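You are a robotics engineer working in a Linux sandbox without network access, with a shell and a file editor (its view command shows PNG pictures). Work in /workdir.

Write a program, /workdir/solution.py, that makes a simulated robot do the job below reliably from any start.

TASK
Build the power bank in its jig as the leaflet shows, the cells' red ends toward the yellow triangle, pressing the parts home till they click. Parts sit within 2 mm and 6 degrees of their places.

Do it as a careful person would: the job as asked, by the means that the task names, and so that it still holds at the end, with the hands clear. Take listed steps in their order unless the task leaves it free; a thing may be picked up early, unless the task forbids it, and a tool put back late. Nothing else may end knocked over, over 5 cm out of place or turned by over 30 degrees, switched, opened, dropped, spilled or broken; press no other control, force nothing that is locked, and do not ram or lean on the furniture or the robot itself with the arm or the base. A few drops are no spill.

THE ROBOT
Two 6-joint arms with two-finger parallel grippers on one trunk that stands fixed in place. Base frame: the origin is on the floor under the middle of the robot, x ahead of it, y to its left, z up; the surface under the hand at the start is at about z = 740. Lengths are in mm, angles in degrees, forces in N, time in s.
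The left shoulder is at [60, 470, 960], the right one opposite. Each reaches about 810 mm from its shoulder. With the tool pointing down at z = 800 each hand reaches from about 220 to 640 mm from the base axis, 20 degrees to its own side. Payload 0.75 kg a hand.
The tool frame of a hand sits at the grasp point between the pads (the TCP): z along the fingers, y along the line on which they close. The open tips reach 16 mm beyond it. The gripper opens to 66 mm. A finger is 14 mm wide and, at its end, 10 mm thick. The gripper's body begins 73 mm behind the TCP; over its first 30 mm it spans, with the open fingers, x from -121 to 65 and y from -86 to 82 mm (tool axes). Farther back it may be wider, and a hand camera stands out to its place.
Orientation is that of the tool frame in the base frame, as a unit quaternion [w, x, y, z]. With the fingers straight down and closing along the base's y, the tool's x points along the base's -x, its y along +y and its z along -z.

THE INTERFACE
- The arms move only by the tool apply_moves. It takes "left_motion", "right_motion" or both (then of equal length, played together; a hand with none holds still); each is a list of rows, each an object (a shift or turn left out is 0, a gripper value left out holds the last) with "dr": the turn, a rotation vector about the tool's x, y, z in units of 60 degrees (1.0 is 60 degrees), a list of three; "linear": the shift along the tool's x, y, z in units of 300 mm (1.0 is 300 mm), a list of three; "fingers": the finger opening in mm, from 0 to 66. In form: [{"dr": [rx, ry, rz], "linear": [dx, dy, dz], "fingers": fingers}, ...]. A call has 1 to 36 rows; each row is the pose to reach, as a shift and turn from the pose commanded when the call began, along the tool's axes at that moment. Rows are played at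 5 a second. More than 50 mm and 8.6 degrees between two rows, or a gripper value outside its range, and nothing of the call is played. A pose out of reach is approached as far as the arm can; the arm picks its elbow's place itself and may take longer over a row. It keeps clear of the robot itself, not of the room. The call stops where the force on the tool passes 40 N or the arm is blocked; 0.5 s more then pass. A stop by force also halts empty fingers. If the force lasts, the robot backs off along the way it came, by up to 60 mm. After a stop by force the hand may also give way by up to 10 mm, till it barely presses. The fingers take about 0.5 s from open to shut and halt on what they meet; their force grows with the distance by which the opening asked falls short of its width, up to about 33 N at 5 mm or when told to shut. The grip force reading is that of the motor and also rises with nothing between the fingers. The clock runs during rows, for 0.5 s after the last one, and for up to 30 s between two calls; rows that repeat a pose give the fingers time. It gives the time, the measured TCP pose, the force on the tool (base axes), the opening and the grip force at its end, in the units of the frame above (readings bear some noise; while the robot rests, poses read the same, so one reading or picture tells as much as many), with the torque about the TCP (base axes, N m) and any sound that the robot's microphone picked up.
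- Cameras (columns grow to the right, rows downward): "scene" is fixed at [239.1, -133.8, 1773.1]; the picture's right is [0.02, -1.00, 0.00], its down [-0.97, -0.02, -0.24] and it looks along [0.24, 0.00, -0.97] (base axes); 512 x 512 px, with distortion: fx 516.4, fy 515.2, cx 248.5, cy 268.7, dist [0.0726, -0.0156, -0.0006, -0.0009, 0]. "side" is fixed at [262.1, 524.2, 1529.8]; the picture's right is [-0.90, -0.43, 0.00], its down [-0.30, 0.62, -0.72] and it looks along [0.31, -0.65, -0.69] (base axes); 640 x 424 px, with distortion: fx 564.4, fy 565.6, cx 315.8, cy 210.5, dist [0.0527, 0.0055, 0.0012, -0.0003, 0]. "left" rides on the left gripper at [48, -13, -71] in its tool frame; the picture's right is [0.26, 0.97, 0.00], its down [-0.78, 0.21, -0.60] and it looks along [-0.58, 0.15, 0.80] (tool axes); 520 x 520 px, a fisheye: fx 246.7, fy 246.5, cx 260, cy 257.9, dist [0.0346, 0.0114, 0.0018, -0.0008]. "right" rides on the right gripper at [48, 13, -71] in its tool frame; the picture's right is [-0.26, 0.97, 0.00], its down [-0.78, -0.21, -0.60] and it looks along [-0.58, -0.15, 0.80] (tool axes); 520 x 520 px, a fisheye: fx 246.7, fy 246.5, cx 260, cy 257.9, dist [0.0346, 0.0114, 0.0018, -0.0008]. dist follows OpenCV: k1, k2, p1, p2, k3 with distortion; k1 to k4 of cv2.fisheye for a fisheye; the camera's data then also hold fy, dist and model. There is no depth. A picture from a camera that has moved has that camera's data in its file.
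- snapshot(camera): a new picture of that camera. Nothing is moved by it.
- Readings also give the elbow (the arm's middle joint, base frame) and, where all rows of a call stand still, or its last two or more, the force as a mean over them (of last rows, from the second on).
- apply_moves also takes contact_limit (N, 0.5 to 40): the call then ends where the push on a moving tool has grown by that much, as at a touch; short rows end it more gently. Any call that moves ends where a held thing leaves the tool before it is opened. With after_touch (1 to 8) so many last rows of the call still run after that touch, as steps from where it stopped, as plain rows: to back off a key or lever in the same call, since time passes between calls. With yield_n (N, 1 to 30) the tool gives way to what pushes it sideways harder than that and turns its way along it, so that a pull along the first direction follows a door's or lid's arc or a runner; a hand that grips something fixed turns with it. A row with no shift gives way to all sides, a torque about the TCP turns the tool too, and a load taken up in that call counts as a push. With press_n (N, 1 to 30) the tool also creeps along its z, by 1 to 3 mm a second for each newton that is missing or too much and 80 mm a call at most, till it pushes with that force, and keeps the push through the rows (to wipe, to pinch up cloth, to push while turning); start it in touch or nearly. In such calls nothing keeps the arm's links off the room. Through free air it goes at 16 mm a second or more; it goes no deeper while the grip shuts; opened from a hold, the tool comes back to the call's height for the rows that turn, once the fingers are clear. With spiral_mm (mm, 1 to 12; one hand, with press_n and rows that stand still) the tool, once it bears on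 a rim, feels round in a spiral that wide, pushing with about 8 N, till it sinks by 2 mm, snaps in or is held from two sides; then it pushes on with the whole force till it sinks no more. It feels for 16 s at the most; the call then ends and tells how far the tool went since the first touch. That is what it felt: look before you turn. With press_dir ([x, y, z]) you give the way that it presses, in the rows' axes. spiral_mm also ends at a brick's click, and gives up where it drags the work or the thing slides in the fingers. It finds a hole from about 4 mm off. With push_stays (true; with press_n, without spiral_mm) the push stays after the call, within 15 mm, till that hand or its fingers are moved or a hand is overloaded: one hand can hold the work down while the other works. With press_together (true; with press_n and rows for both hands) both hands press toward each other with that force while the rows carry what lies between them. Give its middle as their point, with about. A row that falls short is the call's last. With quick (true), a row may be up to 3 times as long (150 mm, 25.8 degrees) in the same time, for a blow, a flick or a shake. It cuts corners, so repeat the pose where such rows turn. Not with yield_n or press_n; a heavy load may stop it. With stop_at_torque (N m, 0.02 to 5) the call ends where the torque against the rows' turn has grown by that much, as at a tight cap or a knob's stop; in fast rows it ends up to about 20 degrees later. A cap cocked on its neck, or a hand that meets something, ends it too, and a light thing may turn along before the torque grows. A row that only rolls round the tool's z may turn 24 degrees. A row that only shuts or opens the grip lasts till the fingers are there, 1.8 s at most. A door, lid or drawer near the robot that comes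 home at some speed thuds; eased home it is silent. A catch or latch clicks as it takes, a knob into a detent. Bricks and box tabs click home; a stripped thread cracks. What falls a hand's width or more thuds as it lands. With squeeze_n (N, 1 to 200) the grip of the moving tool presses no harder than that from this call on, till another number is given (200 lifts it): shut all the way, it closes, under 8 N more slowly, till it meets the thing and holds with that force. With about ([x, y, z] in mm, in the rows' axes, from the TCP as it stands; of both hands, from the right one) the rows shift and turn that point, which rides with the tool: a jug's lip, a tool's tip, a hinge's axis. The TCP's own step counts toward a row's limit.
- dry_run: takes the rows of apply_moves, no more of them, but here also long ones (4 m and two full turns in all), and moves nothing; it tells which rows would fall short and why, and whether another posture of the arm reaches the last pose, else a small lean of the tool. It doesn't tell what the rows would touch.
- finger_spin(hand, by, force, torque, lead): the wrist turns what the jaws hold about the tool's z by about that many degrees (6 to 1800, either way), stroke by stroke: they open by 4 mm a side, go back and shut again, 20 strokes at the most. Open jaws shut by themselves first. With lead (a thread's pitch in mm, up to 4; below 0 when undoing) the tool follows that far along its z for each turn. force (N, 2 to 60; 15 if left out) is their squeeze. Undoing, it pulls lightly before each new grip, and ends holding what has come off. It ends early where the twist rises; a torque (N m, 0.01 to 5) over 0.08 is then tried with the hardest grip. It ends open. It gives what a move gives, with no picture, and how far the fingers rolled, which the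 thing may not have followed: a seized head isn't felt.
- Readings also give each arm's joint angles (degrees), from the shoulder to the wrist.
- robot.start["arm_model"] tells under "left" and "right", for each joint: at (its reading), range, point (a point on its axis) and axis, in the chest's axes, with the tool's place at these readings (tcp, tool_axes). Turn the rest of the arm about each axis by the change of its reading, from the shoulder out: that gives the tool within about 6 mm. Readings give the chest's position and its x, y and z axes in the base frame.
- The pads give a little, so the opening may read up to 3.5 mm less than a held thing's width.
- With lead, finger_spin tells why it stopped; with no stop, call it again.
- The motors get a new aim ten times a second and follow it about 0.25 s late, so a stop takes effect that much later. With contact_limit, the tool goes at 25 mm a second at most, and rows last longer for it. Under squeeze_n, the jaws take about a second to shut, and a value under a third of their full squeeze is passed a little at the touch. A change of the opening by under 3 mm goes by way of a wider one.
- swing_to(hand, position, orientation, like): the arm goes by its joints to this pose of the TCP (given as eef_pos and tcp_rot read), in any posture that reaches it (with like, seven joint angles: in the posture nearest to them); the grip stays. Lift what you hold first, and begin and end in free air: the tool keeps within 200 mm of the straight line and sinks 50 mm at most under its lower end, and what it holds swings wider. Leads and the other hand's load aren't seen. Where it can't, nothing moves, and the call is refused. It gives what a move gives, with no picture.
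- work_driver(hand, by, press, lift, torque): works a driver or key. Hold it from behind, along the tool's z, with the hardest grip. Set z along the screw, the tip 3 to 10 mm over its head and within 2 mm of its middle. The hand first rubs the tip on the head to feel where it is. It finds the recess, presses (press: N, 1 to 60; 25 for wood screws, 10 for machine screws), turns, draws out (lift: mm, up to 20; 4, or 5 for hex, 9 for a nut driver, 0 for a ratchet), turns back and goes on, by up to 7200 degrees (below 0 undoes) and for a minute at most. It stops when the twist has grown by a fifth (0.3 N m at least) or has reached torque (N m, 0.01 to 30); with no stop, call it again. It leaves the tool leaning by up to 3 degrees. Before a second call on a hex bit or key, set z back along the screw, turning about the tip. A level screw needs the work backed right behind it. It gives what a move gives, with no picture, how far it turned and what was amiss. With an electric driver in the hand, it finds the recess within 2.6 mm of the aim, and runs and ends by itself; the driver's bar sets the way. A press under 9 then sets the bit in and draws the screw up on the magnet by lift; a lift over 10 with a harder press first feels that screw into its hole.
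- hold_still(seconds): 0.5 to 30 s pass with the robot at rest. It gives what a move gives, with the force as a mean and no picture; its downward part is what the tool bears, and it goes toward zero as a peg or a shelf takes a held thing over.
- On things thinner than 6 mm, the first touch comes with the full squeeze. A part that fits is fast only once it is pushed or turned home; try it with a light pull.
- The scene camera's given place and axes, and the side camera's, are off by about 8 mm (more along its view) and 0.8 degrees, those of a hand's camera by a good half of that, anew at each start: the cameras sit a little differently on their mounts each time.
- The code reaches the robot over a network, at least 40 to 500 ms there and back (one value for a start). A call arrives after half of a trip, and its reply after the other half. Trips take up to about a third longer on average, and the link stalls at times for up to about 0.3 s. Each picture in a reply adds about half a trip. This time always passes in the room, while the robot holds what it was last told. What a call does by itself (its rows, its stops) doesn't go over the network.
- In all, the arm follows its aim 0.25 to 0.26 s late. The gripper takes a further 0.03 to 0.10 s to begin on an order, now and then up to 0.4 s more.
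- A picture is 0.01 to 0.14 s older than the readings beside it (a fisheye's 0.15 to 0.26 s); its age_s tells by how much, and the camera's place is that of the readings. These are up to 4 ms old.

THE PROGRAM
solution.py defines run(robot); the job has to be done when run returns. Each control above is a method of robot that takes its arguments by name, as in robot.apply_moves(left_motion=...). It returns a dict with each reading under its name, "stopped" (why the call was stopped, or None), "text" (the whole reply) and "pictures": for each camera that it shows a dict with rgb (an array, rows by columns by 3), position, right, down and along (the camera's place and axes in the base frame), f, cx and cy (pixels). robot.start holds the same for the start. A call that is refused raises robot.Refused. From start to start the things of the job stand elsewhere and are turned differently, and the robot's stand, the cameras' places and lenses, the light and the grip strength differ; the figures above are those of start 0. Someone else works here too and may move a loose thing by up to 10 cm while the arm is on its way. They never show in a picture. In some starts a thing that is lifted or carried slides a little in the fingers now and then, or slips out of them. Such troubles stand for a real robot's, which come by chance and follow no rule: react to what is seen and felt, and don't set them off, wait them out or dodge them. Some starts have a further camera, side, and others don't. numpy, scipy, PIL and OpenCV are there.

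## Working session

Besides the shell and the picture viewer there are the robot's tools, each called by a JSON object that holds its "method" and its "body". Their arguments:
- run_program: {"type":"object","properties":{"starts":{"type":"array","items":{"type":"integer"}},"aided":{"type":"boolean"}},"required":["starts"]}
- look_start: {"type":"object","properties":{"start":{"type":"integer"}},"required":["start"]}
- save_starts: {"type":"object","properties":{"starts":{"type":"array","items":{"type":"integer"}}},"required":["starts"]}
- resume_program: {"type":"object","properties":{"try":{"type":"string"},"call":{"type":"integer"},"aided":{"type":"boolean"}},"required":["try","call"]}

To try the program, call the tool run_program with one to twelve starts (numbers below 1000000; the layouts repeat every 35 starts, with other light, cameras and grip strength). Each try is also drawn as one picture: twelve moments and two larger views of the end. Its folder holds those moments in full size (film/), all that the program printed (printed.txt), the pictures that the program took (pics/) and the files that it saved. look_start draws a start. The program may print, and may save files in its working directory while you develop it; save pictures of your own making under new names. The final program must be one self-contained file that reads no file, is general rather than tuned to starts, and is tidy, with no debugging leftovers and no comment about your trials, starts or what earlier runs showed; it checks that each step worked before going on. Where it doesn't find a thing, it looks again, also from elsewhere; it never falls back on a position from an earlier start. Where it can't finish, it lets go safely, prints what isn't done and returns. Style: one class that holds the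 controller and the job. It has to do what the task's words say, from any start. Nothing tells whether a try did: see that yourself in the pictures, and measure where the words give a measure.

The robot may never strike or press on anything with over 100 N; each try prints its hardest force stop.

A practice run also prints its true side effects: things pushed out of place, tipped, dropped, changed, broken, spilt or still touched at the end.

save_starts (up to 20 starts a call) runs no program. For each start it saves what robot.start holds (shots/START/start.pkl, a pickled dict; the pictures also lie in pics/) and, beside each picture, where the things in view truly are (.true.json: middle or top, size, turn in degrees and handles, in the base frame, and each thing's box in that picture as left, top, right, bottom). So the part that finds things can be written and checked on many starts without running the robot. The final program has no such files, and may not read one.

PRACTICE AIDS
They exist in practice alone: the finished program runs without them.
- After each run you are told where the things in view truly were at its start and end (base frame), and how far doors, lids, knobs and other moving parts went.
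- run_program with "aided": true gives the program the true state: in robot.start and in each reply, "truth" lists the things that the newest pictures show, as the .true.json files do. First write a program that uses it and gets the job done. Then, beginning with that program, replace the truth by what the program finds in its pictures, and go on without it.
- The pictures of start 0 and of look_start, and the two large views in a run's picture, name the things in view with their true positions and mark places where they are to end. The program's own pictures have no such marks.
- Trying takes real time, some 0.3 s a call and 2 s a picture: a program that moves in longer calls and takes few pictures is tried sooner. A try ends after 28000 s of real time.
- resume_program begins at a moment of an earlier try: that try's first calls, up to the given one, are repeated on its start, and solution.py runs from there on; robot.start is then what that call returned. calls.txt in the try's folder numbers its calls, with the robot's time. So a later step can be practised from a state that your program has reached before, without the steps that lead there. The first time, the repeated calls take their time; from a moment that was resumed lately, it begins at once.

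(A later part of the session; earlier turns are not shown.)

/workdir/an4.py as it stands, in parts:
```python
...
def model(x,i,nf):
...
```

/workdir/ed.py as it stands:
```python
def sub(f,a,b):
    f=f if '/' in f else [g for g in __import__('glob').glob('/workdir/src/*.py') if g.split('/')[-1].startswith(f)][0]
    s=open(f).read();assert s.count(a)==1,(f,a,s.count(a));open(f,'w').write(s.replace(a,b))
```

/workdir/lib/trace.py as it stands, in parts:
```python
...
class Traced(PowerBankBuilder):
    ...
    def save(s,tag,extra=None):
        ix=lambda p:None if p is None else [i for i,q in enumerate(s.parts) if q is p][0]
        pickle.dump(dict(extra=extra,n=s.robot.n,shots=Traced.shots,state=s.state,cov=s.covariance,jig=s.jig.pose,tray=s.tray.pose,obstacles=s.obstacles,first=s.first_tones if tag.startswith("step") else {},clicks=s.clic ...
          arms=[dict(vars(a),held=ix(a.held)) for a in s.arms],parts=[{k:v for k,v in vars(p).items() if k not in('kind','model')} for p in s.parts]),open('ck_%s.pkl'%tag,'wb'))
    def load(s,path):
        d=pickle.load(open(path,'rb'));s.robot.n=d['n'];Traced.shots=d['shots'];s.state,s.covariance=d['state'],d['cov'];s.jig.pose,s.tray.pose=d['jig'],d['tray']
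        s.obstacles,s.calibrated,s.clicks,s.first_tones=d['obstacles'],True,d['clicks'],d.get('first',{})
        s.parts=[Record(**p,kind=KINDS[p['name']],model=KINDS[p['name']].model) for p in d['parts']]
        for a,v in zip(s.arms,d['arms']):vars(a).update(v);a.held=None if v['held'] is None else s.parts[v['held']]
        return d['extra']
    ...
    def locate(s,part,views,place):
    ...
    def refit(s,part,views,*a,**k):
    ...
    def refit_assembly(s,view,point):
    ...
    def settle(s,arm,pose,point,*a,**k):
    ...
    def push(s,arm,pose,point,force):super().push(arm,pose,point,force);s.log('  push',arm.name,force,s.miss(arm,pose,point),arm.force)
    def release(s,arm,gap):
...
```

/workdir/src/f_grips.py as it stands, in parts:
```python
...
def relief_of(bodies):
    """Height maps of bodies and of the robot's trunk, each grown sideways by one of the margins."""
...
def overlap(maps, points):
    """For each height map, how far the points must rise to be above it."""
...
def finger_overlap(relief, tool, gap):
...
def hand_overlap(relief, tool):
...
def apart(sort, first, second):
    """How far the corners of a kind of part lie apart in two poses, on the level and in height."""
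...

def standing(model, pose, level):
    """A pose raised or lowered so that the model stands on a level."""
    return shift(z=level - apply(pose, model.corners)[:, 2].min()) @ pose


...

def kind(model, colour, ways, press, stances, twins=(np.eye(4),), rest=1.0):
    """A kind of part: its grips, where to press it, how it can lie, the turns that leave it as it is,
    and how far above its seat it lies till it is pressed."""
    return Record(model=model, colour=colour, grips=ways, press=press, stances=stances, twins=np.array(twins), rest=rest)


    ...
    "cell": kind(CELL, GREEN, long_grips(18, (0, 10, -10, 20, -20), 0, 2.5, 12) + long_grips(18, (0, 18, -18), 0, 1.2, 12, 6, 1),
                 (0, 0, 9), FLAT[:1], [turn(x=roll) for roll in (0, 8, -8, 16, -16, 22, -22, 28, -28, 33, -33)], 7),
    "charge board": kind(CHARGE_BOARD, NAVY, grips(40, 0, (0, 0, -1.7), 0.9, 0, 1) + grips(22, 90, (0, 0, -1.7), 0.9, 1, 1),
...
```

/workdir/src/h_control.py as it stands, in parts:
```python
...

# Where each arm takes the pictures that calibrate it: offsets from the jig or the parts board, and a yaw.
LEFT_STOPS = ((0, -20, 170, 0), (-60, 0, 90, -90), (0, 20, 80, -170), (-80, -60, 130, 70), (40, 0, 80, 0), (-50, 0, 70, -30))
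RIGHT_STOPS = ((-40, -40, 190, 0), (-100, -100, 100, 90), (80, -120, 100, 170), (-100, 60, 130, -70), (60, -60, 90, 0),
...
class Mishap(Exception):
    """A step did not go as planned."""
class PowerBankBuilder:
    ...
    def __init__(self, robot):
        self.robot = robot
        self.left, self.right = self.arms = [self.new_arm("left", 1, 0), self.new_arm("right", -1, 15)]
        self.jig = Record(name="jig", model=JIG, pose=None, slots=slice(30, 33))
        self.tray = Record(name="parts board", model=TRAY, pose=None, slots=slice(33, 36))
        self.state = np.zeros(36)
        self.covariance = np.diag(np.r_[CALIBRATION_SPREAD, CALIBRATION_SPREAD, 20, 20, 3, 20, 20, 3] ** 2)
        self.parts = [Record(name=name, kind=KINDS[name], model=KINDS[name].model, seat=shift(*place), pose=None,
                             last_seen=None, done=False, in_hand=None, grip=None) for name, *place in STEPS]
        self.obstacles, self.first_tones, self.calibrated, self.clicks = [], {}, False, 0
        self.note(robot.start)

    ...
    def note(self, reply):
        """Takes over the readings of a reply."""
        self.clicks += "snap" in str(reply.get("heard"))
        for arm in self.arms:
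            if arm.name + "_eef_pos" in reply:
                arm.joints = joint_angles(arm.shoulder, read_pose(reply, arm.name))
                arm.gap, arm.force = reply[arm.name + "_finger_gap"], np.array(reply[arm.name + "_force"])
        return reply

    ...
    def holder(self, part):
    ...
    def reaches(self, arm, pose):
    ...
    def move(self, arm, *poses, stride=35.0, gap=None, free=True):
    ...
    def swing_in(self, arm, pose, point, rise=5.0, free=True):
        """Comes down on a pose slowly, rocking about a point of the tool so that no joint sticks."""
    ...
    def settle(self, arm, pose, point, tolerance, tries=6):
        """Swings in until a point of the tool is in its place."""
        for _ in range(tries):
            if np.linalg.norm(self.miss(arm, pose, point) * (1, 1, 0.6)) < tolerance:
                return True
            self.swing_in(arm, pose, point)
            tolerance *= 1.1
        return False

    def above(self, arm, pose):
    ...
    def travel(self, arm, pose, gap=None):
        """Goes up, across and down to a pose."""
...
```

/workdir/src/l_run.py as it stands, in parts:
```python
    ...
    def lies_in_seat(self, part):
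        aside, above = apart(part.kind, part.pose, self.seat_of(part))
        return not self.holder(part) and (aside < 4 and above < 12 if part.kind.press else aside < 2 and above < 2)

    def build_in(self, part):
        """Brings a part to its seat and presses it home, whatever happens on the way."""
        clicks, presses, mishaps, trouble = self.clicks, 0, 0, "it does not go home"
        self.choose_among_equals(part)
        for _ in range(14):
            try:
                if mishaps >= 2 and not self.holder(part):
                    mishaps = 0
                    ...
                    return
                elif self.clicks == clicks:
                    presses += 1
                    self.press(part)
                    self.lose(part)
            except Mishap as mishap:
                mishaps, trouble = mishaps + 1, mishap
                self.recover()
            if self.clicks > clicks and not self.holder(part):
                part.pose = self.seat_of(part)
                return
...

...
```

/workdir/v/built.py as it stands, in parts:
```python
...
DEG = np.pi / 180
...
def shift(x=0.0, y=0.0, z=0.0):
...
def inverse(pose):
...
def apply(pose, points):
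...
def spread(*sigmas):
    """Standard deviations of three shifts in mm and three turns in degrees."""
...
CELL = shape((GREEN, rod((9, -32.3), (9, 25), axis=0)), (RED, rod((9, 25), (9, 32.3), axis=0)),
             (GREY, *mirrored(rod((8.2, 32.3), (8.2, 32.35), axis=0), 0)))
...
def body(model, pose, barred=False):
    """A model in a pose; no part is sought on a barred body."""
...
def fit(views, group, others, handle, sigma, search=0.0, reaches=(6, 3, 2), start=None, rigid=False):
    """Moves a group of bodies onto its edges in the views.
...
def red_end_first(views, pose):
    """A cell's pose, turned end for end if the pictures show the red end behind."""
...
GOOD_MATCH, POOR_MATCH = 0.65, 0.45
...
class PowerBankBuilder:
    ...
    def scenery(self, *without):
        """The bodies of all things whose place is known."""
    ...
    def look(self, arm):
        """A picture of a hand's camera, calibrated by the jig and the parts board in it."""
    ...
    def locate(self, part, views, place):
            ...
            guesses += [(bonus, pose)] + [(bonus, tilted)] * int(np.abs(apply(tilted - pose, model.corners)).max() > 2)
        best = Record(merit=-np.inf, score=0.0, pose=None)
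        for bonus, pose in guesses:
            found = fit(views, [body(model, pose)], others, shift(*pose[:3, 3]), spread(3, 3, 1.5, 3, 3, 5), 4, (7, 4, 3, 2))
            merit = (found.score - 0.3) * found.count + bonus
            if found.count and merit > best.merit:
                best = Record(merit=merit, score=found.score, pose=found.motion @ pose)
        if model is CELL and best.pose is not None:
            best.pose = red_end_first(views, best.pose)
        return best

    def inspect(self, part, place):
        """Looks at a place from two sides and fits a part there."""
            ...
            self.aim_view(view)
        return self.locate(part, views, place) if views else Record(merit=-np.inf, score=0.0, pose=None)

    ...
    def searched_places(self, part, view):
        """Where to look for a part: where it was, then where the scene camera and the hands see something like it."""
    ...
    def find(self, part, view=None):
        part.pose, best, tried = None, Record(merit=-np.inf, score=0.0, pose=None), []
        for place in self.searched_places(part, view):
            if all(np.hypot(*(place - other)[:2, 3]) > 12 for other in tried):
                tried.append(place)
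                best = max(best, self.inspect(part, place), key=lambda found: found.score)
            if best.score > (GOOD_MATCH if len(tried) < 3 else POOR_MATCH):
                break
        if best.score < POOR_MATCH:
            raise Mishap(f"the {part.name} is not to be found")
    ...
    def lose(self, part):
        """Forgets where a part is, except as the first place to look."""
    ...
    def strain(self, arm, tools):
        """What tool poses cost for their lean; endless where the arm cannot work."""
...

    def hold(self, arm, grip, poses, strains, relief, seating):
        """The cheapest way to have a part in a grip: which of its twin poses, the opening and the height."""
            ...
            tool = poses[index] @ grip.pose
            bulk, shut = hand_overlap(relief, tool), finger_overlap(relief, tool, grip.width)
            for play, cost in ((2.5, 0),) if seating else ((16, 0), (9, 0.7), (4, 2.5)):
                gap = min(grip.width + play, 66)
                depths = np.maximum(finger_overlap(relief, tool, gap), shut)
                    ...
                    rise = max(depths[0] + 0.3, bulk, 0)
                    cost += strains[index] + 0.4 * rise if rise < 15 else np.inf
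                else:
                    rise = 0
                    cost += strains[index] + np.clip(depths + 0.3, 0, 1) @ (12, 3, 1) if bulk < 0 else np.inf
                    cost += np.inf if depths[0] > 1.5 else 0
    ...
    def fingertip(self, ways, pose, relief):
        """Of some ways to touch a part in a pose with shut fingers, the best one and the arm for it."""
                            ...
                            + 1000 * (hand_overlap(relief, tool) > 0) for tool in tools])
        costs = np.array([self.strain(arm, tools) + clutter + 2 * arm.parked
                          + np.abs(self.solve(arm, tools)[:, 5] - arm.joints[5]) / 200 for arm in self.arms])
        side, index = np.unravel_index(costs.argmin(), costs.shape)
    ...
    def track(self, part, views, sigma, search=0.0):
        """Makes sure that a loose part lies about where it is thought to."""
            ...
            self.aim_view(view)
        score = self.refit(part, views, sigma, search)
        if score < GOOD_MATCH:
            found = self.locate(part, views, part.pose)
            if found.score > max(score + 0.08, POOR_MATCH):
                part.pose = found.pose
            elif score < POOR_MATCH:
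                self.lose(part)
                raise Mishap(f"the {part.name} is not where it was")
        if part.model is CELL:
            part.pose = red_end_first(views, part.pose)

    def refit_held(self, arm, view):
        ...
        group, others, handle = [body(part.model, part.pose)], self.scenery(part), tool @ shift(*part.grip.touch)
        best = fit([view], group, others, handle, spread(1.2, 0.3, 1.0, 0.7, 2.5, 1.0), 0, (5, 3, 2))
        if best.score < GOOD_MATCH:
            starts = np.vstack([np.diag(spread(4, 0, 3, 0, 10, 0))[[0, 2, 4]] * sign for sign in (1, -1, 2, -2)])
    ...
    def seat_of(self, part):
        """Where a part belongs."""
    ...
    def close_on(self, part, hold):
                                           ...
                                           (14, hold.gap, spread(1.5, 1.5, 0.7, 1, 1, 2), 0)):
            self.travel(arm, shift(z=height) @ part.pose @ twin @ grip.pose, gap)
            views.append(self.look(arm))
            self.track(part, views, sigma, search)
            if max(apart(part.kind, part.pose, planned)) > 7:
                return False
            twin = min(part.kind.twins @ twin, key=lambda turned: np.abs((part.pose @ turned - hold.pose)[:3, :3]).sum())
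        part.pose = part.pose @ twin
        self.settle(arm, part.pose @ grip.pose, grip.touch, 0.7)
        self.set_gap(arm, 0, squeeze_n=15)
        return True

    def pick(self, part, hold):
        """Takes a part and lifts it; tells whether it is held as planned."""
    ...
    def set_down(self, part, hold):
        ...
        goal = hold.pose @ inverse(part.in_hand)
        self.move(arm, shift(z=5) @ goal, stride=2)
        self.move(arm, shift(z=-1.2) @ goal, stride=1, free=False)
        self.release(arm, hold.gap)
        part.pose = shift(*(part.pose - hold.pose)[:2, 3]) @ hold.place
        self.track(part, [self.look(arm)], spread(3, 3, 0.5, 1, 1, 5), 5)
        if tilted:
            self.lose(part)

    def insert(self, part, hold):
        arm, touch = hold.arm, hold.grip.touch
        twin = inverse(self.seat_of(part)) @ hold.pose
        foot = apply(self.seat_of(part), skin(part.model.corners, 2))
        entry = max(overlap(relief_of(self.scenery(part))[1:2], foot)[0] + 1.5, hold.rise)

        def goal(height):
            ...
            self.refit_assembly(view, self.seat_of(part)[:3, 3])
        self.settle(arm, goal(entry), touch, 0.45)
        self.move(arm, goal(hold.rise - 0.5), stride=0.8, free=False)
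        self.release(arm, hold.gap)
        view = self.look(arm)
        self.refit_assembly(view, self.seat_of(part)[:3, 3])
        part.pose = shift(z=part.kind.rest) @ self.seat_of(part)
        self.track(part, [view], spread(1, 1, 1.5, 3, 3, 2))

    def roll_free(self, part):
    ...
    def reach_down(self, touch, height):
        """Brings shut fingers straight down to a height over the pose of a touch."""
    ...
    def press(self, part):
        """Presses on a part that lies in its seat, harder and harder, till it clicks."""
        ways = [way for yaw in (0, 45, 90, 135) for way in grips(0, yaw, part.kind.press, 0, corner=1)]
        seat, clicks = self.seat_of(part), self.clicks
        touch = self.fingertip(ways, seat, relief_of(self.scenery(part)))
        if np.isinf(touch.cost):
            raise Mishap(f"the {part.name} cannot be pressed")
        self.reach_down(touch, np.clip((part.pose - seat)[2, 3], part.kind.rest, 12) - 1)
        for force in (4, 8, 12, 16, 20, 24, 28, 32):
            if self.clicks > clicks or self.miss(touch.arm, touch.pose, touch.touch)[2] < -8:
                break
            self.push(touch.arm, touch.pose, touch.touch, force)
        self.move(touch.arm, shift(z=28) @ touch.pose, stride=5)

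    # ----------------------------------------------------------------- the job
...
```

```bash
cd /workdir; ./lg 023 3 780 2000 | cut -c1-170 | head -60; cat plantest.py | head -30; cat t3.py
```

```text
 [781] snap
 781 2047 push left 4 [0.06 1.07 -0.51] [2.4 -5.3 8.2]
 782 2050 DONE port panel TRUE(280 100 771 h0)
 782 2050 STEP 10 upper shell cpu 253 mem 223
 782 2050 plan upper shell left w47.8 g4.0 take 1.8 lean 16 gap 63.8 leave 3.5 lean 16 rise 0.0 SEAT 0.4s
 785 2059 refit upper shell 0.98 295 [0.16 -1.14 -0.73 -0.93 0.41 -0.04] (330.7 -88.0 758.3 h0.1) TRUE(328 -87 759 h0) #155
 787 2061 refit upper shell 0.96 590 [0.01 0.09 0.15 0.19 -0.01 -0.01] (330.7 -87.9 758.4 h0.0) TRUE(328 -87 759 h0) #156
 794 2075 settle False 7 [-0. -1.8 7.09]
 798 2080 held 0.94 296 gap 47.7 [0.23 -0.05 0.1 0.23 0.03 -0.39] SLID (331.2 -87.1 781.1 h1.1) TRUE(328 -86 781 h1 t1) #157
 798 2080 plan upper shell left w47.8 g4.0 take - leave 3.9 lean 17 rise 0.0 SEAT 0.3s
 800 2085 held 0.84 291 gap 47.7 [0.08 0.01 -0.01 -0.22 -0.26 -0.13] (366.4 100.6 803.2 h0.4) TRUE(364 101 804 h0 t1) #158
 802 2087 held 0.88 292 gap 47.7 [0.54 -0.01 -0.47 -0.14 0.03 -0.01] (367.3 99.1 797.8 h0.0) TRUE(365 100 798 h0 t1) #159
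 804 2095 settle True 2 [-0.22 0.27 0.38]
 806 2101 release (367.8 98.3 778.0 h0.2) seat (366.5 99.6 776.1 h0.0) gap 47.7 [-6.6 11. 9.4]
 810 2106 refit upper shell 0.93 291 [0.33 -0.32 0.88 -0.15 0.15 0.1] (367.2 98.8 778.0 h0.3) TRUE(365 100 778 h0) #160
 814 2122 settle True 3 [-0.47 0.02 0.28]
 [816] snap
 816 2126 push left 4 [-0.63 0.73 0.58] [8. -9.8 10.8]
 817 2128 DONE upper shell TRUE(365 100 777 h0)
 817 2128 STEP 11 window cpu 259 mem 223
 817 2128 plan window right w17 g0.0 take 0.0 lean 1 gap 33 leave 0.0 lean 0 rise 0.0 (array([256., -48., 746.]), 0, 'up1.0') 0.5s
 822 2141 refit window 0.98 84 [-0.14 -0.33 0.27 0.46 -0.5 -0.22] (482.3 -154.9 754.5 h-0.3) TRUE(480 -155 755 h0) #161
 824 2143 refit window 0.96 171 [0.1 0.01 0.12 -0.15 0.02 0.11] (482.4 -154.9 754.6 h-0.2) TRUE(480 -155 755 h0) #162
 826 2151 settle True 2 [-0.78 -0.25 0.15]
 829 2155 held 0.52 54 gap 16.1 [-1.39 0.08 -0.2 -0.11 0.73 -0.03] (479.2 -155.4 772.5 h-0.4) TRUE(477 -156 774 h-1 t11) #163
 831 2160 held 0.67 58 gap 16.1 [-0.17 0.04 -0.52 -0.11 -1.6 -0.12] (255.4 -48.3 768.3 h0.3) TRUE(253 -49 770 h-1 t12) #164
 833 2166 release (256.3 -48.6 746.0 h0.1) seat (297.7 106.1 781.1 h0.2) gap 16.0 [-0.4 -3. 6.5]
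 837 2172 refit window 0.87 95 [-0.75 -1.21 0.18 0.32 -0.05 -0.6] (255.5 -49.8 746.7 h-0.6) TRUE(253 -49 747 h-1) #165
 837 2172 plan window left w17 g0.0 take 0.0 lean 0 gap 33 leave 0.4 lean 0 rise 1.0 SEAT 0.1s
 842 2186 refit window 0.90 79 [-0.06 0.37 0.12 -1.09 0.19 -0.28] (255.5 -49.5 746.8 h-0.9) TRUE(253 -49 747 h-1) #166
 844 2189 refit window 0.84 169 [0.15 0.07 -0.01 -0.45 0.08 0.07] (255.6 -49.4 746.8 h-0.8) TRUE(253 -49 747 h-1) #167
 848 2203 settle True 4 [0.28 -0.48 0.17]
 851 2207 held 0.60 55 gap 16.4 [0.14 0.05 0.56 -0.04 0.39 -0.28] (255.4 -46.7 764.1 h-0.3) TRUE(253 -45 766 h0 t1) #168
 853 2211 held 0.70 61 gap 16.4 [-0.12 0.11 0.29 -0.2 -0.17 -0.53] (296.6 105.9 803.9 h0.6) TRUE(295 107 806 h0 t2) #169
 855 2213 held 0.56 61 gap 16.4 [-0.23 0.14 0.02 -0.07 0.12 -0.43] (298.0 105.7 791.6 h0.9) TRUE(295 107 793 h0 t2) #170
 861 2234 settle False 6 [0.04 -0.31 0.26]
 862 2237 release (297.6 106.4 783.8 h0.1) seat (297.7 106.5 782.3 h0.2) gap 16.4 [0.3 -2.4 5.]
 866 2242 refit window 0.99 80 [0.36 -0.22 0.1 -1.23 0.34 -1.62] (297.9 106.4 782.9 h-1.4) TRUE(296 107 785 h-2) #171
 868 2248 settle True 1 [0.51 -0.54 -0.28]
 [869] snap
 870 2252 DONE window TRUE(295 107 784 h-2)
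 870 2252 RECOVER None
 874 2260 END cpu 268
from lib.exp import *
def desc(p):
    if not p:return None
    a,b=p;lean=lambda h:np.arccos(-(h.pose@h.grip.pose)[2,2])/DEG
    return '%s w%g g%.1f take %s leave %.1f lean %.0f rise %.1f %s'%(b.arm.name,b.grip.width,b.grip.cost,'%.1f lean %.0f gap %g'%(a.cost,lean(a),a.gap) if a else '-',b.cost,lean(b),b.rise,'SEAT' if b.seating else (b.place[:3,3].round(),round(heading(b.place)),'up%.1f'%b.place[2,2]))
if __name__=='__main__':
 for s in map(int,sys.argv[1:]):
  r=Fake(s);b=Dev(r);setup_truth(b,s);print('start',s,b.jig.pose[:2,3])
  for part in b.parts:
    if part.pose is None:print('  ',part.name,'UNKNOWN');continue
    for k in range(5):
        t=time.time()
        try:p=b.plan(part)
        except Mishap as e:p=None
        print('  ',part.name,desc(p),'%.1fs'%(time.time()-t),flush=True)
        if not p:break
        part.pose=p[1].place
        if p[1].seating:break
    part.pose=b.seat_of(part);part.done=True
from lib.exp import *
from plantest import desc
def diag(b,part):
    relief=relief_of(b.scenery(part));sort=part.kind
    for tag,pose,seat in(('take',part.pose,False),('seat',b.seat_of(part),True)):
        for arm in b.arms:
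            st=np.array([b.strain(arm,pose@sort.twins@g.pose) for g in sort.grips]);H=[b.hold(arm,g,pose@sort.twins,x,relief,seat) for g,x in zip(sort.grips,st)]
            print('     ',tag,arm.name,'d%d'%np.hypot(*(pose[:2,3]-arm.shoulder[:2])),'bound %.1f n%d'%(st.min(),np.isfinite(st.min(1)).sum()),'true %.1f n%d'%(min(h.cost for h in H),sum(np.isfinite(h.cost) for h in H)))
for s in map(int,sys.argv[1:]):
  r=Fake(s);b=Dev(r);setup_truth(b,s);print('start',s,b.jig.pose[:2,3]);moves=0;t0=time.time();worst=[]
  for part in b.parts:
    if part.pose is None:print('  ',part.name,'UNKNOWN');continue
    for k in range(5):
        if k==0:b.choose_among_equals(part)
        p=b.plan(part)
        if not p:
            print('  ',part.name,'NONE',k,part.pose[:3,3],round(heading(part.pose)))
            try:h=b.turning_hold(part)
            except Mishap:diag(b,part);break
            t=part.pose@h.grip.pose;print('   turn',h.cost,h.grip.width,h.gap,np.arccos(-t[2,2])/DEG);a=np.arctan2(t[0,1],-t[1,1])/DEG;part.pose=spun(part.pose,((a-heading(part.pose)+90)%180-90)*.8);continue
        moves+=1
        if p[0].cost>12 or p[1].cost>12 or k>1:print('  ',part.name,desc(p))
        part.pose=p[1].place
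        if p[1].seating:break
    part.pose=b.seat_of(part);part.done=True
  print('   moves',moves,'%.0fs'%(time.time()-t0),flush=True)
```

```bash
cd /workdir; ./py - <<'EOF'
from ed import sub
# clicks as a state
sub('h_',"self.obstacles, self.first_tones, self.calibrated, self.clicks = [], {}, False, 0",
 "self.obstacles, self.tried, self.first_tones = [], [], {}\n        self.calibrated = self.clicked = False")
sub('h_','''        """Takes over the readings of a reply."""
        self.clicks += "snap" in str(reply.get("heard"))
''','''        """Takes over the readings of a reply. A part clicks home with a snap and comes out again with a pop."""
        heard = str(reply.get("heard"))
        if "snap" in heard or "pop" in heard:
            self.clicked = heard.rfind("snap") > heard.rfind("pop")
''')
sub('h_','''        """Swings in until a point of the tool is in its place."""
        for _ in range(tries):
            if np.linalg.norm(self.miss(arm, pose, point) * (1, 1, 0.6)) < tolerance:
                return True
            self.swing_in(arm, pose, point)
            tolerance *= 1.1
        return False
''','''        """Swings in until a point of the tool is in its place; tells how far off it is left."""
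        for _ in range(tries):
            if self.clicked or np.linalg.norm(self.miss(arm, pose, point) * (1, 1, 0.6)) < tolerance:
                break
            self.swing_in(arm, pose, point)
            tolerance *= 1.15
        return np.linalg.norm(self.miss(arm, pose, point))
''')
# level priors
sub('f_','''def standing(model, pose, level):''','''def keeping_level(pose, sigma):
    """The spread of a fit in which a part that lies level is expected to stay so."""
    return np.minimum(sigma, spread(99, 99, 99, 0.2, 0.2, 99)) if np.abs(pose[2, :3]).max() > np.cos(1.5 * DEG) else sigma


def standing(model, pose, level):''')
sub('i_','''        best = Record(merit=-np.inf, score=0.0, pose=None)
        for bonus, pose in guesses:
            found = fit(views, [body(model, pose)], others, shift(*pose[:3, 3]), spread(3, 3, 1.5, 3, 3, 5), 4, (7, 4, 3, 2))
            merit = (found.score - 0.3) * found.count + bonus
            if found.count and merit > best.merit:
                best = Record(merit=merit, score=found.score, pose=found.motion @ pose)
        if model is CELL and best.pose is not None:
            best.pose = red_end_first(views, best.pose)
        return best
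''','''
        def fitted(bonus, pose, sigma):
            found = fit(views, [body(model, pose)], others, shift(*pose[:3, 3]), sigma, 4, (7, 4, 3, 2))
            merit = (found.score - 0.3) * found.count + bonus if found.count else -np.inf
            return Record(merit=merit, bonus=bonus, score=found.score, pose=found.motion @ pose)

        sigma = spread(3, 3, 1.5, 3, 3, 5)
        best = max((fitted(bonus, pose, keeping_level(pose, sigma)) for bonus, pose in guesses), key=lambda found: found.merit)
        tilted = fitted(best.bonus, best.pose, sigma * 2)
        best = tilted if tilted.score > best.score + 0.1 and tilted.merit > best.merit else best
        if model is CELL:
            best.pose = red_end_first(views, best.pose)
        return best
''')
sub('i_','''        return self.locate(part, views, place) if views else Record(merit=-np.inf, score=0.0, pose=None)''',
'''        return self.locate(part, views, place) if views else NOTHING''')
sub('h_','''
# Where each arm takes''','''NOTHING = Record(merit=-np.inf, score=0.0, pose=None)

# Where each arm takes''')
sub('i_','''        part.pose, best, tried = None, Record(merit=-np.inf, score=0.0, pose=None), []
        for place in self.searched_places(part, view):
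            if all(np.hypot(*(place - other)[:2, 3]) > 12 for other in tried):
                tried.append(place)
                best = max(best, self.inspect(part, place), key=lambda found: found.score)
            if best.score > (GOOD_MATCH if len(tried) < 3 else POOR_MATCH):
                break
''','''        """Inspects one place after the other till a part is found."""
        part.pose, best, tried = None, NOTHING, []
        for place in self.searched_places(part, view):
            if all(np.hypot(*(place - other)[:2, 3]) > 12 for other in tried):
                tried.append(place)
                best = max(best, self.inspect(part, place), key=lambda found: found.merit)
            if best.score > GOOD_MATCH - 0.04 * max(len(tried) - 2, 0) and best.merit > 8:
                break
''')
# planner memory
sub('j_','''            bulk, shut = hand_overlap(relief, tool), finger_overlap(relief, tool, grip.width)
''','''            bulk, shut = hand_overlap(relief, tool), finger_overlap(relief, tool, grip.width)
            burden = strains[index] + self.doubt(arm, tool)
''')
sub('j_',"cost += strains[index] + 0.4 * rise if rise < 15 else np.inf","cost += burden + 0.4 * rise if rise < 15 else np.inf")
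sub('j_',"cost += strains[index] + np.clip(depths + 0.3, 0, 1) @ (12, 3, 1) if bulk < 0 else np.inf","cost += burden + np.clip(depths + 0.3, 0, 1) @ (12, 3, 1) if bulk < 0 else np.inf")
sub('j_','''    def hold(self, arm,''','''    def doubt(self, arm, tool):
        """What a tool pose costs for being like those that have been tried in this step already."""
        gaps = [np.abs(pose - tool)[:3] / (0.5, 0.5, 0.5, 12) for other, pose in self.tried if other is arm]
        return sum(4 / (1 + (gap ** 2).sum()) for gap in gaps)

    def hold(self, arm,''')
sub('j_','''        costs = np.array([self.strain(arm, tools) + clutter + 2 * arm.parked
''','''        costs = np.array([self.strain(arm, tools) + clutter + 2 * arm.parked + [self.doubt(arm, tool) for tool in tools]
''')
# track
sub('k_','''        score = self.refit(part, views, sigma, search)
        if score < GOOD_MATCH:
            found = self.locate(part, views, part.pose)
            if found.score > max(score + 0.08, POOR_MATCH):
                part.pose = found.pose
            elif score < POOR_MATCH:
                self.lose(part)
                raise Mishap(f"the {part.name} is not where it was")
        if part.model is CELL:
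            part.pose = red_end_first(views, part.pose)
''','''        score = self.refit(part, views, sigma, search)
        if score < SURE_MATCH:
            found = self.locate(part, views, part.pose)
            if found.score > max(score + 0.1, POOR_MATCH) and not same_room(part.model, found.pose, part.pose):
                part.pose, score = found.pose, 0
        if score < POOR_MATCH:
            self.lose(part)
            raise Mishap(f"the {part.name} is not where it was")
        if part.model is CELL:
            part.pose = red_end_first(views, part.pose)
''')
sub('f_','''def keeping_level(''','''def same_room(model, first, second):
    """Whether a model takes up about the same room in two poses, whichever way round it is."""
    there, back = (apply(inverse(one) @ other, np.vstack(model.solids)) for one, other in ((first, second), (second, first)))
    return np.maximum(model.low - [there, back], [there, back] - model.high).max() < 2


def keeping_level(''')
sub('k_',"best = fit([view], group, others, handle, spread(1.2, 0.3, 1.0, 0.7, 2.5, 1.0), 0, (5, 3, 2))\n        if best.score < GOOD_MATCH:",
 "best = fit([view], group, others, handle, spread(0.7, 0.2, 0.5, 0.4, 1.5, 0.6), 0, (5, 3, 2))\n        if best.score < SURE_MATCH:")
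sub('k_','''            self.travel(arm, shift(z=height) @ part.pose @ twin @ grip.pose, gap)
            views.append(self.look(arm))
            self.track(part, views, sigma, search)
            if max(apart(part.kind, part.pose, planned)) > 7:
                return False
            twin = min(part.kind.twins @ twin, key=lambda turned: np.abs((part.pose @ turned - hold.pose)[:3, :3]).sum())
        part.pose = part.pose @ twin
        self.settle(arm, part.pose @ grip.pose, grip.touch, 0.7)
''','''            self.travel(arm, shift(z=height) @ part.pose @ twin @ grip.pose, gap)
            views.append(self.look(arm))
            self.track(part, views, keeping_level(part.pose, sigma), search)
            twin = min(part.kind.twins @ twin, key=lambda turned: np.abs((part.pose @ turned - hold.pose)[:3, :3]).sum())
            if max(apart(part.kind, part.pose, planned)) > 7 or not self.reaches(arm, shift(z=14) @ part.pose @ twin @ grip.pose):
                return False
        part.pose = part.pose @ twin
        self.tried.append((arm, part.pose @ grip.pose))
        if self.settle(arm, part.pose @ grip.pose, grip.touch, 0.7) > 3:
            self.lose(part)
            raise Mishap(f"the fingers do not get around the {part.name}")
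''')
sub('k_','''        self.move(arm, shift(z=5) @ goal, stride=2)
        self.move(arm, shift(z=-1.2) @ goal, stride=1, free=False)
        self.release(arm, hold.gap)
        part.pose = shift(*(part.pose - hold.pose)[:2, 3]) @ hold.place
        self.track(part, [self.look(arm)], spread(3, 3, 0.5, 1, 1, 5), 5)
        if tilted:
            self.lose(part)
''','''        self.move(arm, shift(z=5) @ goal, stride=2)
        self.move(arm, shift(z=-1.2) @ goal, stride=1, free=False)
        if self.miss(arm, goal, hold.grip.touch)[2] > 1:
            self.move(arm, shift(z=-3) @ goal, stride=1, free=False)
        if self.miss(arm, goal, hold.grip.touch)[2] > 5:
            self.tried.append((arm, goal))
            raise Mishap(f"the {part.name} cannot be set down")
        self.release(arm, hold.gap)
        part.pose = shift(*(part.pose - hold.pose)[:2, 3]) @ hold.place
        if tilted:
            self.lose(part)
        else:
            self.track(part, [self.look(arm)], spread(3, 3, 0.5, 0.2, 0.2, 5), 5)
''')
sub('k_','''        entry = max(overlap(relief_of(self.scenery(part))[1:2], foot)[0] + 1.5, hold.rise)
''','''        low = max(hold.rise, part.kind.rest)
        entry = max(overlap(relief_of(self.scenery(part))[1:2], foot)[0] + 1.5, low, part.kind.rest + 2.5)
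''')
sub('k_','''        self.settle(arm, goal(entry), touch, 0.45)
        self.move(arm, goal(hold.rise - 0.5), stride=0.8, free=False)
        self.release(arm, hold.gap)
        view = self.look(arm)
        self.refit_assembly(view, self.seat_of(part)[:3, 3])
        part.pose = shift(z=part.kind.rest) @ self.seat_of(part)
        self.track(part, [view], spread(1, 1, 1.5, 3, 3, 2))
''','''        self.tried.append((arm, goal(0)))
        self.settle(arm, goal(entry), touch, 0.45)
        if not self.clicked:
            self.move(arm, goal(low - 0.8), stride=0.8, free=False)
        if not self.clicked and self.miss(arm, goal(low), touch)[2] > 3.5 and self.doubt(arm, goal(0)) < 9:
            raise Mishap(f"the {part.name} does not go in")
        self.release(arm, hold.gap)
        if not self.clicked:
            view = self.look(arm)
            self.refit_assembly(view, self.seat_of(part)[:3, 3])
            part.pose = shift(z=part.kind.rest) @ self.seat_of(part)
            self.track(part, [view], spread(1, 1, 1.5, 1, 1, 2))
''')
sub('k_','''        seat, clicks = self.seat_of(part), self.clicks
        touch = self.fingertip(ways, seat, relief_of(self.scenery(part)))
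        if np.isinf(touch.cost):
            raise Mishap(f"the {part.name} cannot be pressed")
        self.reach_down(touch, np.clip((part.pose - seat)[2, 3], part.kind.rest, 12) - 1)
        for force in (4, 8, 12, 16, 20, 24, 28, 32):
            if self.clicks > clicks or self.miss(touch.arm, touch.pose, touch.touch)[2] < -8:
                break
            self.push(touch.arm, touch.pose, touch.touch, force)
        self.move(touch.arm, shift(z=28) @ touch.pose, stride=5)
''','''        seat = self.seat_of(part)
        touch = self.fingertip(ways, seat, relief_of(self.scenery(part)))
        if np.isinf(touch.cost):
            raise Mishap(f"the {part.name} cannot be pressed")
        height, aim = np.clip((part.pose - seat)[2, 3], part.kind.rest, 12) - 1, touch.pose
        self.tried.append((touch.arm, touch.pose))
        self.lose(part)
        self.reach_down(touch, height)
        for force in range(4, part.kind.force + 1, 4):
            miss = self.miss(touch.arm, touch.pose, touch.touch)
            if self.clicked or miss[2] < -8:
                break
            aim = shift(*(-0.5 * miss[:2])) @ aim
            self.push(touch.arm, aim, touch.touch, force)
        self.move(touch.arm, shift(z=28) @ touch.pose, stride=5)
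''')
sub('f_','''twins=(np.eye(4),), rest=1.0):
    """A kind of part: its grips, where to press it, how it can lie, the turns that leave it as it is,
    and how far above its seat it lies till it is pressed."""
    return Record(model=model, colour=colour, grips=ways, press=press, stances=stances, twins=np.array(twins), rest=rest)
''','''twins=(np.eye(4),), rest=1.0, force=20):
    """A kind of part: its grips, where to press it, how it can lie, the turns that leave it as it is,
    how far above its seat it lies till it is pressed, and how hard it may be pressed."""
    return Record(model=model, colour=colour, grips=ways, press=press, stances=stances, twins=np.array(twins),
                  rest=rest, force=force)
''')
sub('f_',"28, -28, 33, -33)], 7),","28, -28, 33, -33)], 7, 32),")
sub('l_',"(aside < 4 and above < 12 if","(aside < 4 and above < 16 if")
sub('l_','''        clicks, presses, mishaps, trouble = self.clicks, 0, 0, "it does not go home"
''','''        presses, mishaps, trouble = 0, 0, "it does not go home"
        self.clicked, self.tried = False, []
''')
sub('l_','''                elif self.clicks == clicks:
                    presses += 1
                    self.press(part)
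                    self.lose(part)
''','''                else:
                    presses += 1
                    self.press(part)
''')
sub('l_','''            if self.clicks > clicks and not self.holder(part):
''','''            if self.clicked and not self.holder(part):
''')
sub('/workdir/lib/trace.py',"clicks=s.clicks,","tried=[(a.name,p) for a,p in s.tried],clicked=s.clicked,")
sub('/workdir/lib/trace.py',"s.obstacles,s.calibrated,s.clicks,s.first_tones=d['obstacles'],True,d['clicks'],d.get('first',{})","s.obstacles,s.calibrated,s.clicked,s.first_tones=d['obstacles'],True,d.get('clicked',False),d.get('first',{});s.tried=[(getattr(s,a),p) for a,p in d.get('tried',[])]")
EOF
sed -n 1,45p src/l_run.py; cat lib/dev.py | head -60; cat lib/exp.py
```

```text
    # ----------------------------------------------------------------- the job

    def recover(self):
        """Draws the hands up after a mishap and notes what they no longer hold."""
        for arm in self.arms:
            if arm.held and arm.gap < arm.held.grip.width - 3.5:
                arm.held.pose = self.hand(arm) @ arm.held.in_hand
                self.lose(arm.held)
                arm.held = None
            if not arm.parked:
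                with suppress(Mishap):
                    self.play(arm, [joint_angles(arm.shoulder, self.above(arm, arm.command))])
                self.synchronise(arm)

    def lies_in_seat(self, part):
        aside, above = apart(part.kind, part.pose, self.seat_of(part))
        return not self.holder(part) and (aside < 4 and above < 16 if part.kind.press else aside < 2 and above < 2)

    def build_in(self, part):
        """Brings a part to its seat and presses it home, whatever happens on the way."""
        presses, mishaps, trouble = 0, 0, "it does not go home"
        self.clicked, self.tried = False, []
        self.choose_among_equals(part)
        for _ in range(14):
            try:
                if mishaps >= 2 and not self.holder(part):
                    mishaps = 0
                    self.take_stock()
                if part.pose is None:
                    self.find(part)
                if not self.lies_in_seat(part) or presses == 2:
                    presses = 0
                    self.carry(part)
                elif not part.kind.press:
                    part.pose = self.bedded(part)
                    return
                else:
                    presses += 1
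                    self.press(part)
            except Mishap as mishap:
                mishaps, trouble = mishaps + 1, mishap
                self.recover()
            if self.clicked and not self.holder(part):
                part.pose = self.seat_of(part)
                return
# development harness: builds the namespace from src/, logs calls and views
import glob,pickle,time,sys,os
SRC=''.join(open(f).read() for f in sorted(glob.glob('/workdir/src/*.py')))
exec(compile(SRC,'/workdir/v/built.py','exec'));open('/workdir/v/built.py','w').write(SRC)
np.set_printoptions(precision=2,suppress=True,linewidth=200)
def six(T):return untwist(T)*[1,1,1,1/DEG,1/DEG,1/DEG]
def draw(view,bodies,others=(),c=None,span=None,n=560,gamma=.65,dots=True):
    e=outline(view,list(bodies),list(others),1.5);px=project(view,e.points)
    if c is None and len(px): x0,y0=np.maximum(px.min(0)-12,0).astype(int);s=int(np.ptp(px,axis=0).max()+24)
    elif c is None: x0=y0=0;s=520
    else: s=span;x0,y0=(project(view,np.array(c,float))-s/2).astype(int)
    k=n/s;im=cv2.warpAffine(np.ascontiguousarray(view.rgb[...,::-1]),np.array([[k,0,-x0*k],[0,k,-y0*k]],float),(n,n),flags=cv2.INTER_CUBIC)
    im=(255*(im/255.)**gamma).astype(np.uint8)
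    for p in px if dots else []:
        u,v=np.round((p-[x0,y0])*k).astype(int)
        if 0<=u<n-1 and 0<=v<n-1:im[v:v+2,u:u+2]=(0,255,0)
    return im
class Spy:
    def __init__(s,robot):s.r=robot;s.start=robot.start;s.Refused=robot.Refused;s.n=0;s.keys=set();s.last=robot.start;s.truth=robot.start.get('truth')
    def __getattr__(s,k):
        f=getattr(s.r,k)
        def g(**kw):
            r=f(**kw);s.n+=1;s.last=r
            if r.get('truth') is not None:s.truth=r['truth']
            extra=[l for l in r.get('text','').split('\n') if l and not l.startswith(('clock','left','right','chest'))]
            new=set(r)-s.keys;s.keys|=new
            
            if extra and k!='snapshot':print('  [%d %s]'%(s.n,k),' | '.join(extra)[:400])
            return r
        return g
def true_things(robot):
    t=robot.truth;return t['things'] if isinstance(t,dict) else t
TRUE_NAME={'cell':'lithium cell','indicator':'charge indicator','button':'power button','window':'indicator window'}
def shot_things(s):
    import json
    th={}
    for f in glob.glob(f'/workdir/shots/{s%35}/pics/*.true.json'):
        for t in json.load(open(f))['things']: th[(t['name'],tuple(t['centre']))]=t
    return list(th.values())
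# experiment helpers
from lib.dev import *
import lib.dev as D
from tools_montage import mont
FITS=[]
_fit=D.fit
def spy_fit(views,group,others,handle,sigma,*a,**k):
    f=_fit(views,group,others,handle,sigma,*a,**k);f.views,f.group,f.others=views,group,others;D.LAST=f;return f
D.fit=spy_fit
def setup_truth(b,s):
    T=shot_things(s);used=[];b.parts=[]
    c=np.array([t for t in T if t['name']=='upper shell'][0]['centre'])
    for l,o in((b.jig,[37,187]),(b.tray,[52,-28])):
        b.state[l.slots]=[c[0]+o[0],c[1]+o[1],0];l.pose=b.landmark_pose(l,b.state)
    for name,x,y,z in STEPS:
        t=[t for t in T if t['name']==TRUE_NAME.get(name,name) and not any(t is u for u in used)]
        pose=None
        if t:used.append(t[0]);pose=shift(*t[0]['centre'])@turn(z=t[0]['yaw']+90)@turn(y=t[0]['tilt']*(t[0]['tilt']>45 and name!='cell'))
        if t and name!='cell' and t[0]['tilt']>45:pose=leaning(KINDS[name].model,shift(*t[0]['centre'])@turn(z=t[0]['yaw']+90)@turn(y=90),relief_of([body(TRAY,b.tray.pose)]))
        b.parts.append(Record(name=name,kind=KINDS[name],model=KINDS[name].model,pose=pose,seat=shift(x,y,z),last_seen=None,done=False,in_hand=None,grip=None))
class Dev(PowerBankBuilder):
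    shots=0
    def show(self,tag,span=None,c=None):
        f=D.LAST;G=[body(t.model,f.motion@t.pose) for t in f.group];Dev.shots+=1
        print('  fit#%d %s'%(Dev.shots,tag),six(twist(f.step)),'%.2f %d'%(f.score,f.count))
        try:
            if c is None:cv2.imwrite('f%03d.jpg'%Dev.shots,draw(f.views[-1],G,f.others,n=400))
            else:cv2.imwrite('f%03d.jpg'%Dev.shots,draw(f.views[-1],G,f.others,c,span,n=400))
        except Exception as e:print('draw',e)
    def refit(self,part,*a,**k):
        r=super().refit(part,*a,**k);self.show(part.name);return r
    def refit_assembly(self,view,point):
        super().refit_assembly(view,point);self.show('asm',260,point)
    def settle(self,arm,pose,point,*a,**k):
        n=self.robot.n;r=super().settle(arm,pose,point,*a,**k);print('  settle',r,self.robot.n-n,self.miss(arm,pose,point));return r
    def snapshot(self,arm):
        v=super().snapshot(arm);p=self.robot.last['pictures'][arm.name];self.save('snap%03d'%self.robot.n,dict(arm=arm.name,pic=dict(p,rgb=cv2.imencode('.png',p['rgb'])[1])));return v
    def save(self,tag,extra=None):
        ix=lambda p:None if p is None else [i for i,q in enumerate(self.parts) if q is p][0]
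        pickle.dump(dict(extra=extra,n=self.robot.n,shots=Dev.shots,state=self.state,cov=self.covariance,jig=self.jig.pose,tray=self.tray.pose,
          arms=[dict(vars(a),held=ix(a.held)) for a in self.arms],parts=[{k:v for k,v in vars(p).items() if k not in('kind','model')} for p in self.parts]),open('ck_%s.pkl'%tag,'wb'))
        if not extra:print('CHECKPOINT',tag,'call',self.robot.n)
    def load(self,path):
        d=pickle.load(open('/workdir/runs/'+path,'rb'));self.robot.n=d['n'];Dev.shots=d['shots'];self.state,self.covariance=d['state'],d['cov'];self.jig.pose,self.tray.pose=d['jig'],d['tray']
        self.parts=[Record(**p,kind=KINDS[p['name']],model=KINDS[p['name']].model) for p in d['parts']]
        for a,v in zip(self.arms,d['arms']):vars(a).update(v);a.held=None if v['held'] is None else self.parts[v['held']]
        return d['extra']
    def bring(b,part):
        from plantest import desc
        for k in range(3):
            p=b.plan(part);print(part.name,desc(p));b.pick(part,p[0]);print('  gap',p[0].arm.gap)
            if p[1].seating:break
            b.set_down(part,p[1]);b.refit(part,[b.look(p[0].arm)],spread(3,3,1,1,1,5),8)
        b.insert(part,p[1]);return p[1].arm
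    def check(b,arm,part):
        v=b.look(arm);b.refit_assembly(v,b.seat_of(part)[:3,3]);part.pose=b.seat_of(part);b.refit(part,[v],spread(2,2,3,5,5,5),5)
        print('  OFF SEAT',six(inverse(b.seat_of(part))@part.pose));b.truth(part.name)
    def press_test(b,arm,point,forces=(5,10,15,20,25,30),yaw=0):
        pose=shift(*point)@turn(z=yaw)@DOWN@shift(z=-TIP)
        b.travel(arm,shift(z=16)@pose,0);b.settle(arm,shift(z=5)@pose,(0,0,TIP),.8);b.move(arm,shift(z=-1)@pose,stride=1,free=False)
        print('  touch',b.miss(arm,pose,(0,0,TIP)),arm.force)
        for f in forces:b.push(arm,np.array([0,0,-f]));print('  push',f,b.miss(arm,pose,(0,0,TIP)),arm.force)
        b.move(arm,shift(z=25)@pose,stride=5);b.set_gap(arm,50)
    def truth(self,name):
        for t in true_things(self.robot) or []:
            if t['name']==TRUE_NAME.get(name,name):print('  TRUE',t['name'],t['centre'],t['yaw'],t['tilt'],t['foot_top_z'])

class Fake:
    Refused=Exception;n=0
    def __init__(s,start):s.start=pickle.load(open('/workdir/shots/%d/start.pkl'%(start%35),'rb'))
    def snapshot(s,camera):return dict(pictures={camera:s.pic})
def replay(run,n,cls=None):
    """builder, arm and view as they were at snapshot call n of a run"""
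    run=os.path.basename(glob.glob('/workdir/runs/%s*'%run)[0]);r=Fake(int(run.split('start')[1]));b=(cls or Dev)(r);e=b.load(run+'/ck_snap%03d.pkl'%n)
    r.pic=dict(e['pic'],rgb=cv2.imdecode(e['pic']['rgb'],1));arm=b.left if e['arm']=='left' else b.right
    return b,arm,PowerBankBuilder.snapshot(b,arm)

def load_survey(run,s,cls=None):
    """fresh builder, scene view, {arm: views} of a survey run"""
    d='/workdir/runs/%s_start%d/'%(run,s);r=Fake(s);b=(cls or Dev)(r);V={'left':[],'right':[]}
    for f in sorted(glob.glob(d+'ck_snap*'))[:12]:
        c=pickle.load(open(f,'rb'));e=c['extra'];arm=b.left if e['arm']=='left' else b.right;a=c['arms'][arm is b.right]
        arm.joints,arm.gap=a['joints'],a['gap'];r.pic=dict(e['pic'],rgb=cv2.imdecode(e['pic']['rgb'],1));V[arm.name].append(PowerBankBuilder.snapshot(b,arm))
    return b,view_of(pickle.load(open(d+'scene.pkl','rb'))),V
```

```bash
cd /workdir; (timeout 560 ./py t3.py $(seq 0 17) > scratch/t3a.txt 2>&1 &) ; timeout 560 ./py t3.py $(seq 18 34) > scratch/t3b.txt 2>&1; sleep 5; cat scratch/t3a.txt scratch/t3b.txt | cut -c1-150 | awk '/^start/{printf "\n%s %s",$1,$2; next} /moves/{printf " [%s %s]",$2,$3; next} {printf "\n%s",$0}'
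```

```text
start 0 [15 17s]
start 1
   cell right w18 g2.8 take 4.0 lean 24 gap 34 leave 13.4 lean 25 rise 11.3 SEAT [15 17s]
start 2
   button UNKNOWN
   torch panel right w38.7 g4.0 take 8.0 lean 34 gap 54.7 leave 24.8 lean 47 rise 0.0 (array([430., -44., 754.]), 120, 'up1.0')
   torch panel left w6 g0.0 take 0.0 lean 0 gap 22 leave 1.3 lean 0 rise 3.2 SEAT [14 19s]
start 3 [18 26s]
start 4
   cell NONE 0 [ 703. -230.  749.] -75
   turn 13.861111111111118 50.74847356914577 66 40.000000000000014
   cell left w18 g0.0 take 3.5 lean 16 gap 27 leave 8.9 lean 16 rise 13.3 SEAT
   charge board right w40 g0.0 take 7.1 lean 32 gap 56 leave 16.9 lean 32 rise 6.7 SEAT
   torch panel right w18.6 g1.0 take 9.6 lean 26 gap 34.6 leave 17.7 lean 32 rise 0.0 (array([354., 118., 743.]), 120, 'up0.0')
   torch panel left w38.7 g4.0 take 8.0 lean 34 gap 54.7 leave 21.6 lean 47 rise 0.0 (array([354., 118., 749.]), -90, 'up1.0')
   torch panel left w6 g0.0 take 7.6 lean 32 gap 22 leave 16.4 lean 32 rise 5.4 SEAT
   upper shell right w47.8 g4.0 take 7.1 lean 32 gap 63.8 leave 14.7 lean 32 rise 1.1 SEAT [22 31s]
start 5 [20 24s]
start 6 [19 18s]
start 7 [18 22s]
start 8 [18 16s]
start 9 [20 16s]
start 10
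   cell left w18 g0.0 take 4.0 lean 24 gap 34 leave 13.4 lean 25 rise 11.3 SEAT [18 22s]
start 11 [19 16s]
start 12 [19 21s]
start 13 [14 20s]
start 14 [18 25s]
start 15 [14 17s]
start 16 [18 26s]
start 17
   cell NONE 0 [ 320. -225.  754.] -12
      take left d742 bound inf n0 true inf n0
      take right d357 bound 0.0 n192 true inf n0
      seat left d625 bound 0.9 n129 true 6.0 n63
      seat right d609 bound 0.4 n137 true 3.4 n133 [11 42s]
start 18
   cell NONE 0 [ 733. -205.  749.] 71
   turn 20.20122747838763 34.77477942030331 50.77477942030331 47.0
   cell right w18 g2.8 take 11.1 lean 40 gap 34 leave 28.0 lean 41 rise 12.6 SEAT [15 21s]
start 19
   cell NONE 0 [ 719. -242.  749.] -52
   turn 13.861111111111123 50.74847356914577 66 40.00000000000002
   cell left w18 g0.0 take 1.6 lean 11 gap 27 leave 5.6 lean 11 rise 9.6 SEAT [20 27s]
start 20 [18 25s]
start 21 [19 17s]
start 22 [19 15s]
start 23
   port panel right w38.7 g4.0 take 14.1 lean 45 gap 54.7 leave 15.0 lean 36 rise 0.0 (array([296.,  -8., 749.]), 90, 'up1.0') [16 19s]
start 24 [20 27s]
start 25
   button right w9 g4.0 take 8.0 lean 34 gap 25 leave 22.6 lean 47 rise 0.0 (array([320., -42., 752.]), 0, 'up1.0')
   button left w9 g0.0 take 0.0 lean 0 gap 25 leave 0.0 lean 0 rise 0.0 SEAT
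   port panel right w38.7 g4.0 take 6.1 lean 30 gap 54.7 leave 21.3 lean 47 rise 0.0 (array([320., -42., 754.]), 120, 'up1.0') [21 58s]
start 26 [19 23s]
start 27 [13 8s]
start 28 [16 16s]
start 29 [14 18s]
start 30 [14 14s]
start 31 [19 52s]
start 32 [19 29s]
start 33 [18 38s]
start 34 [14 14s]
```

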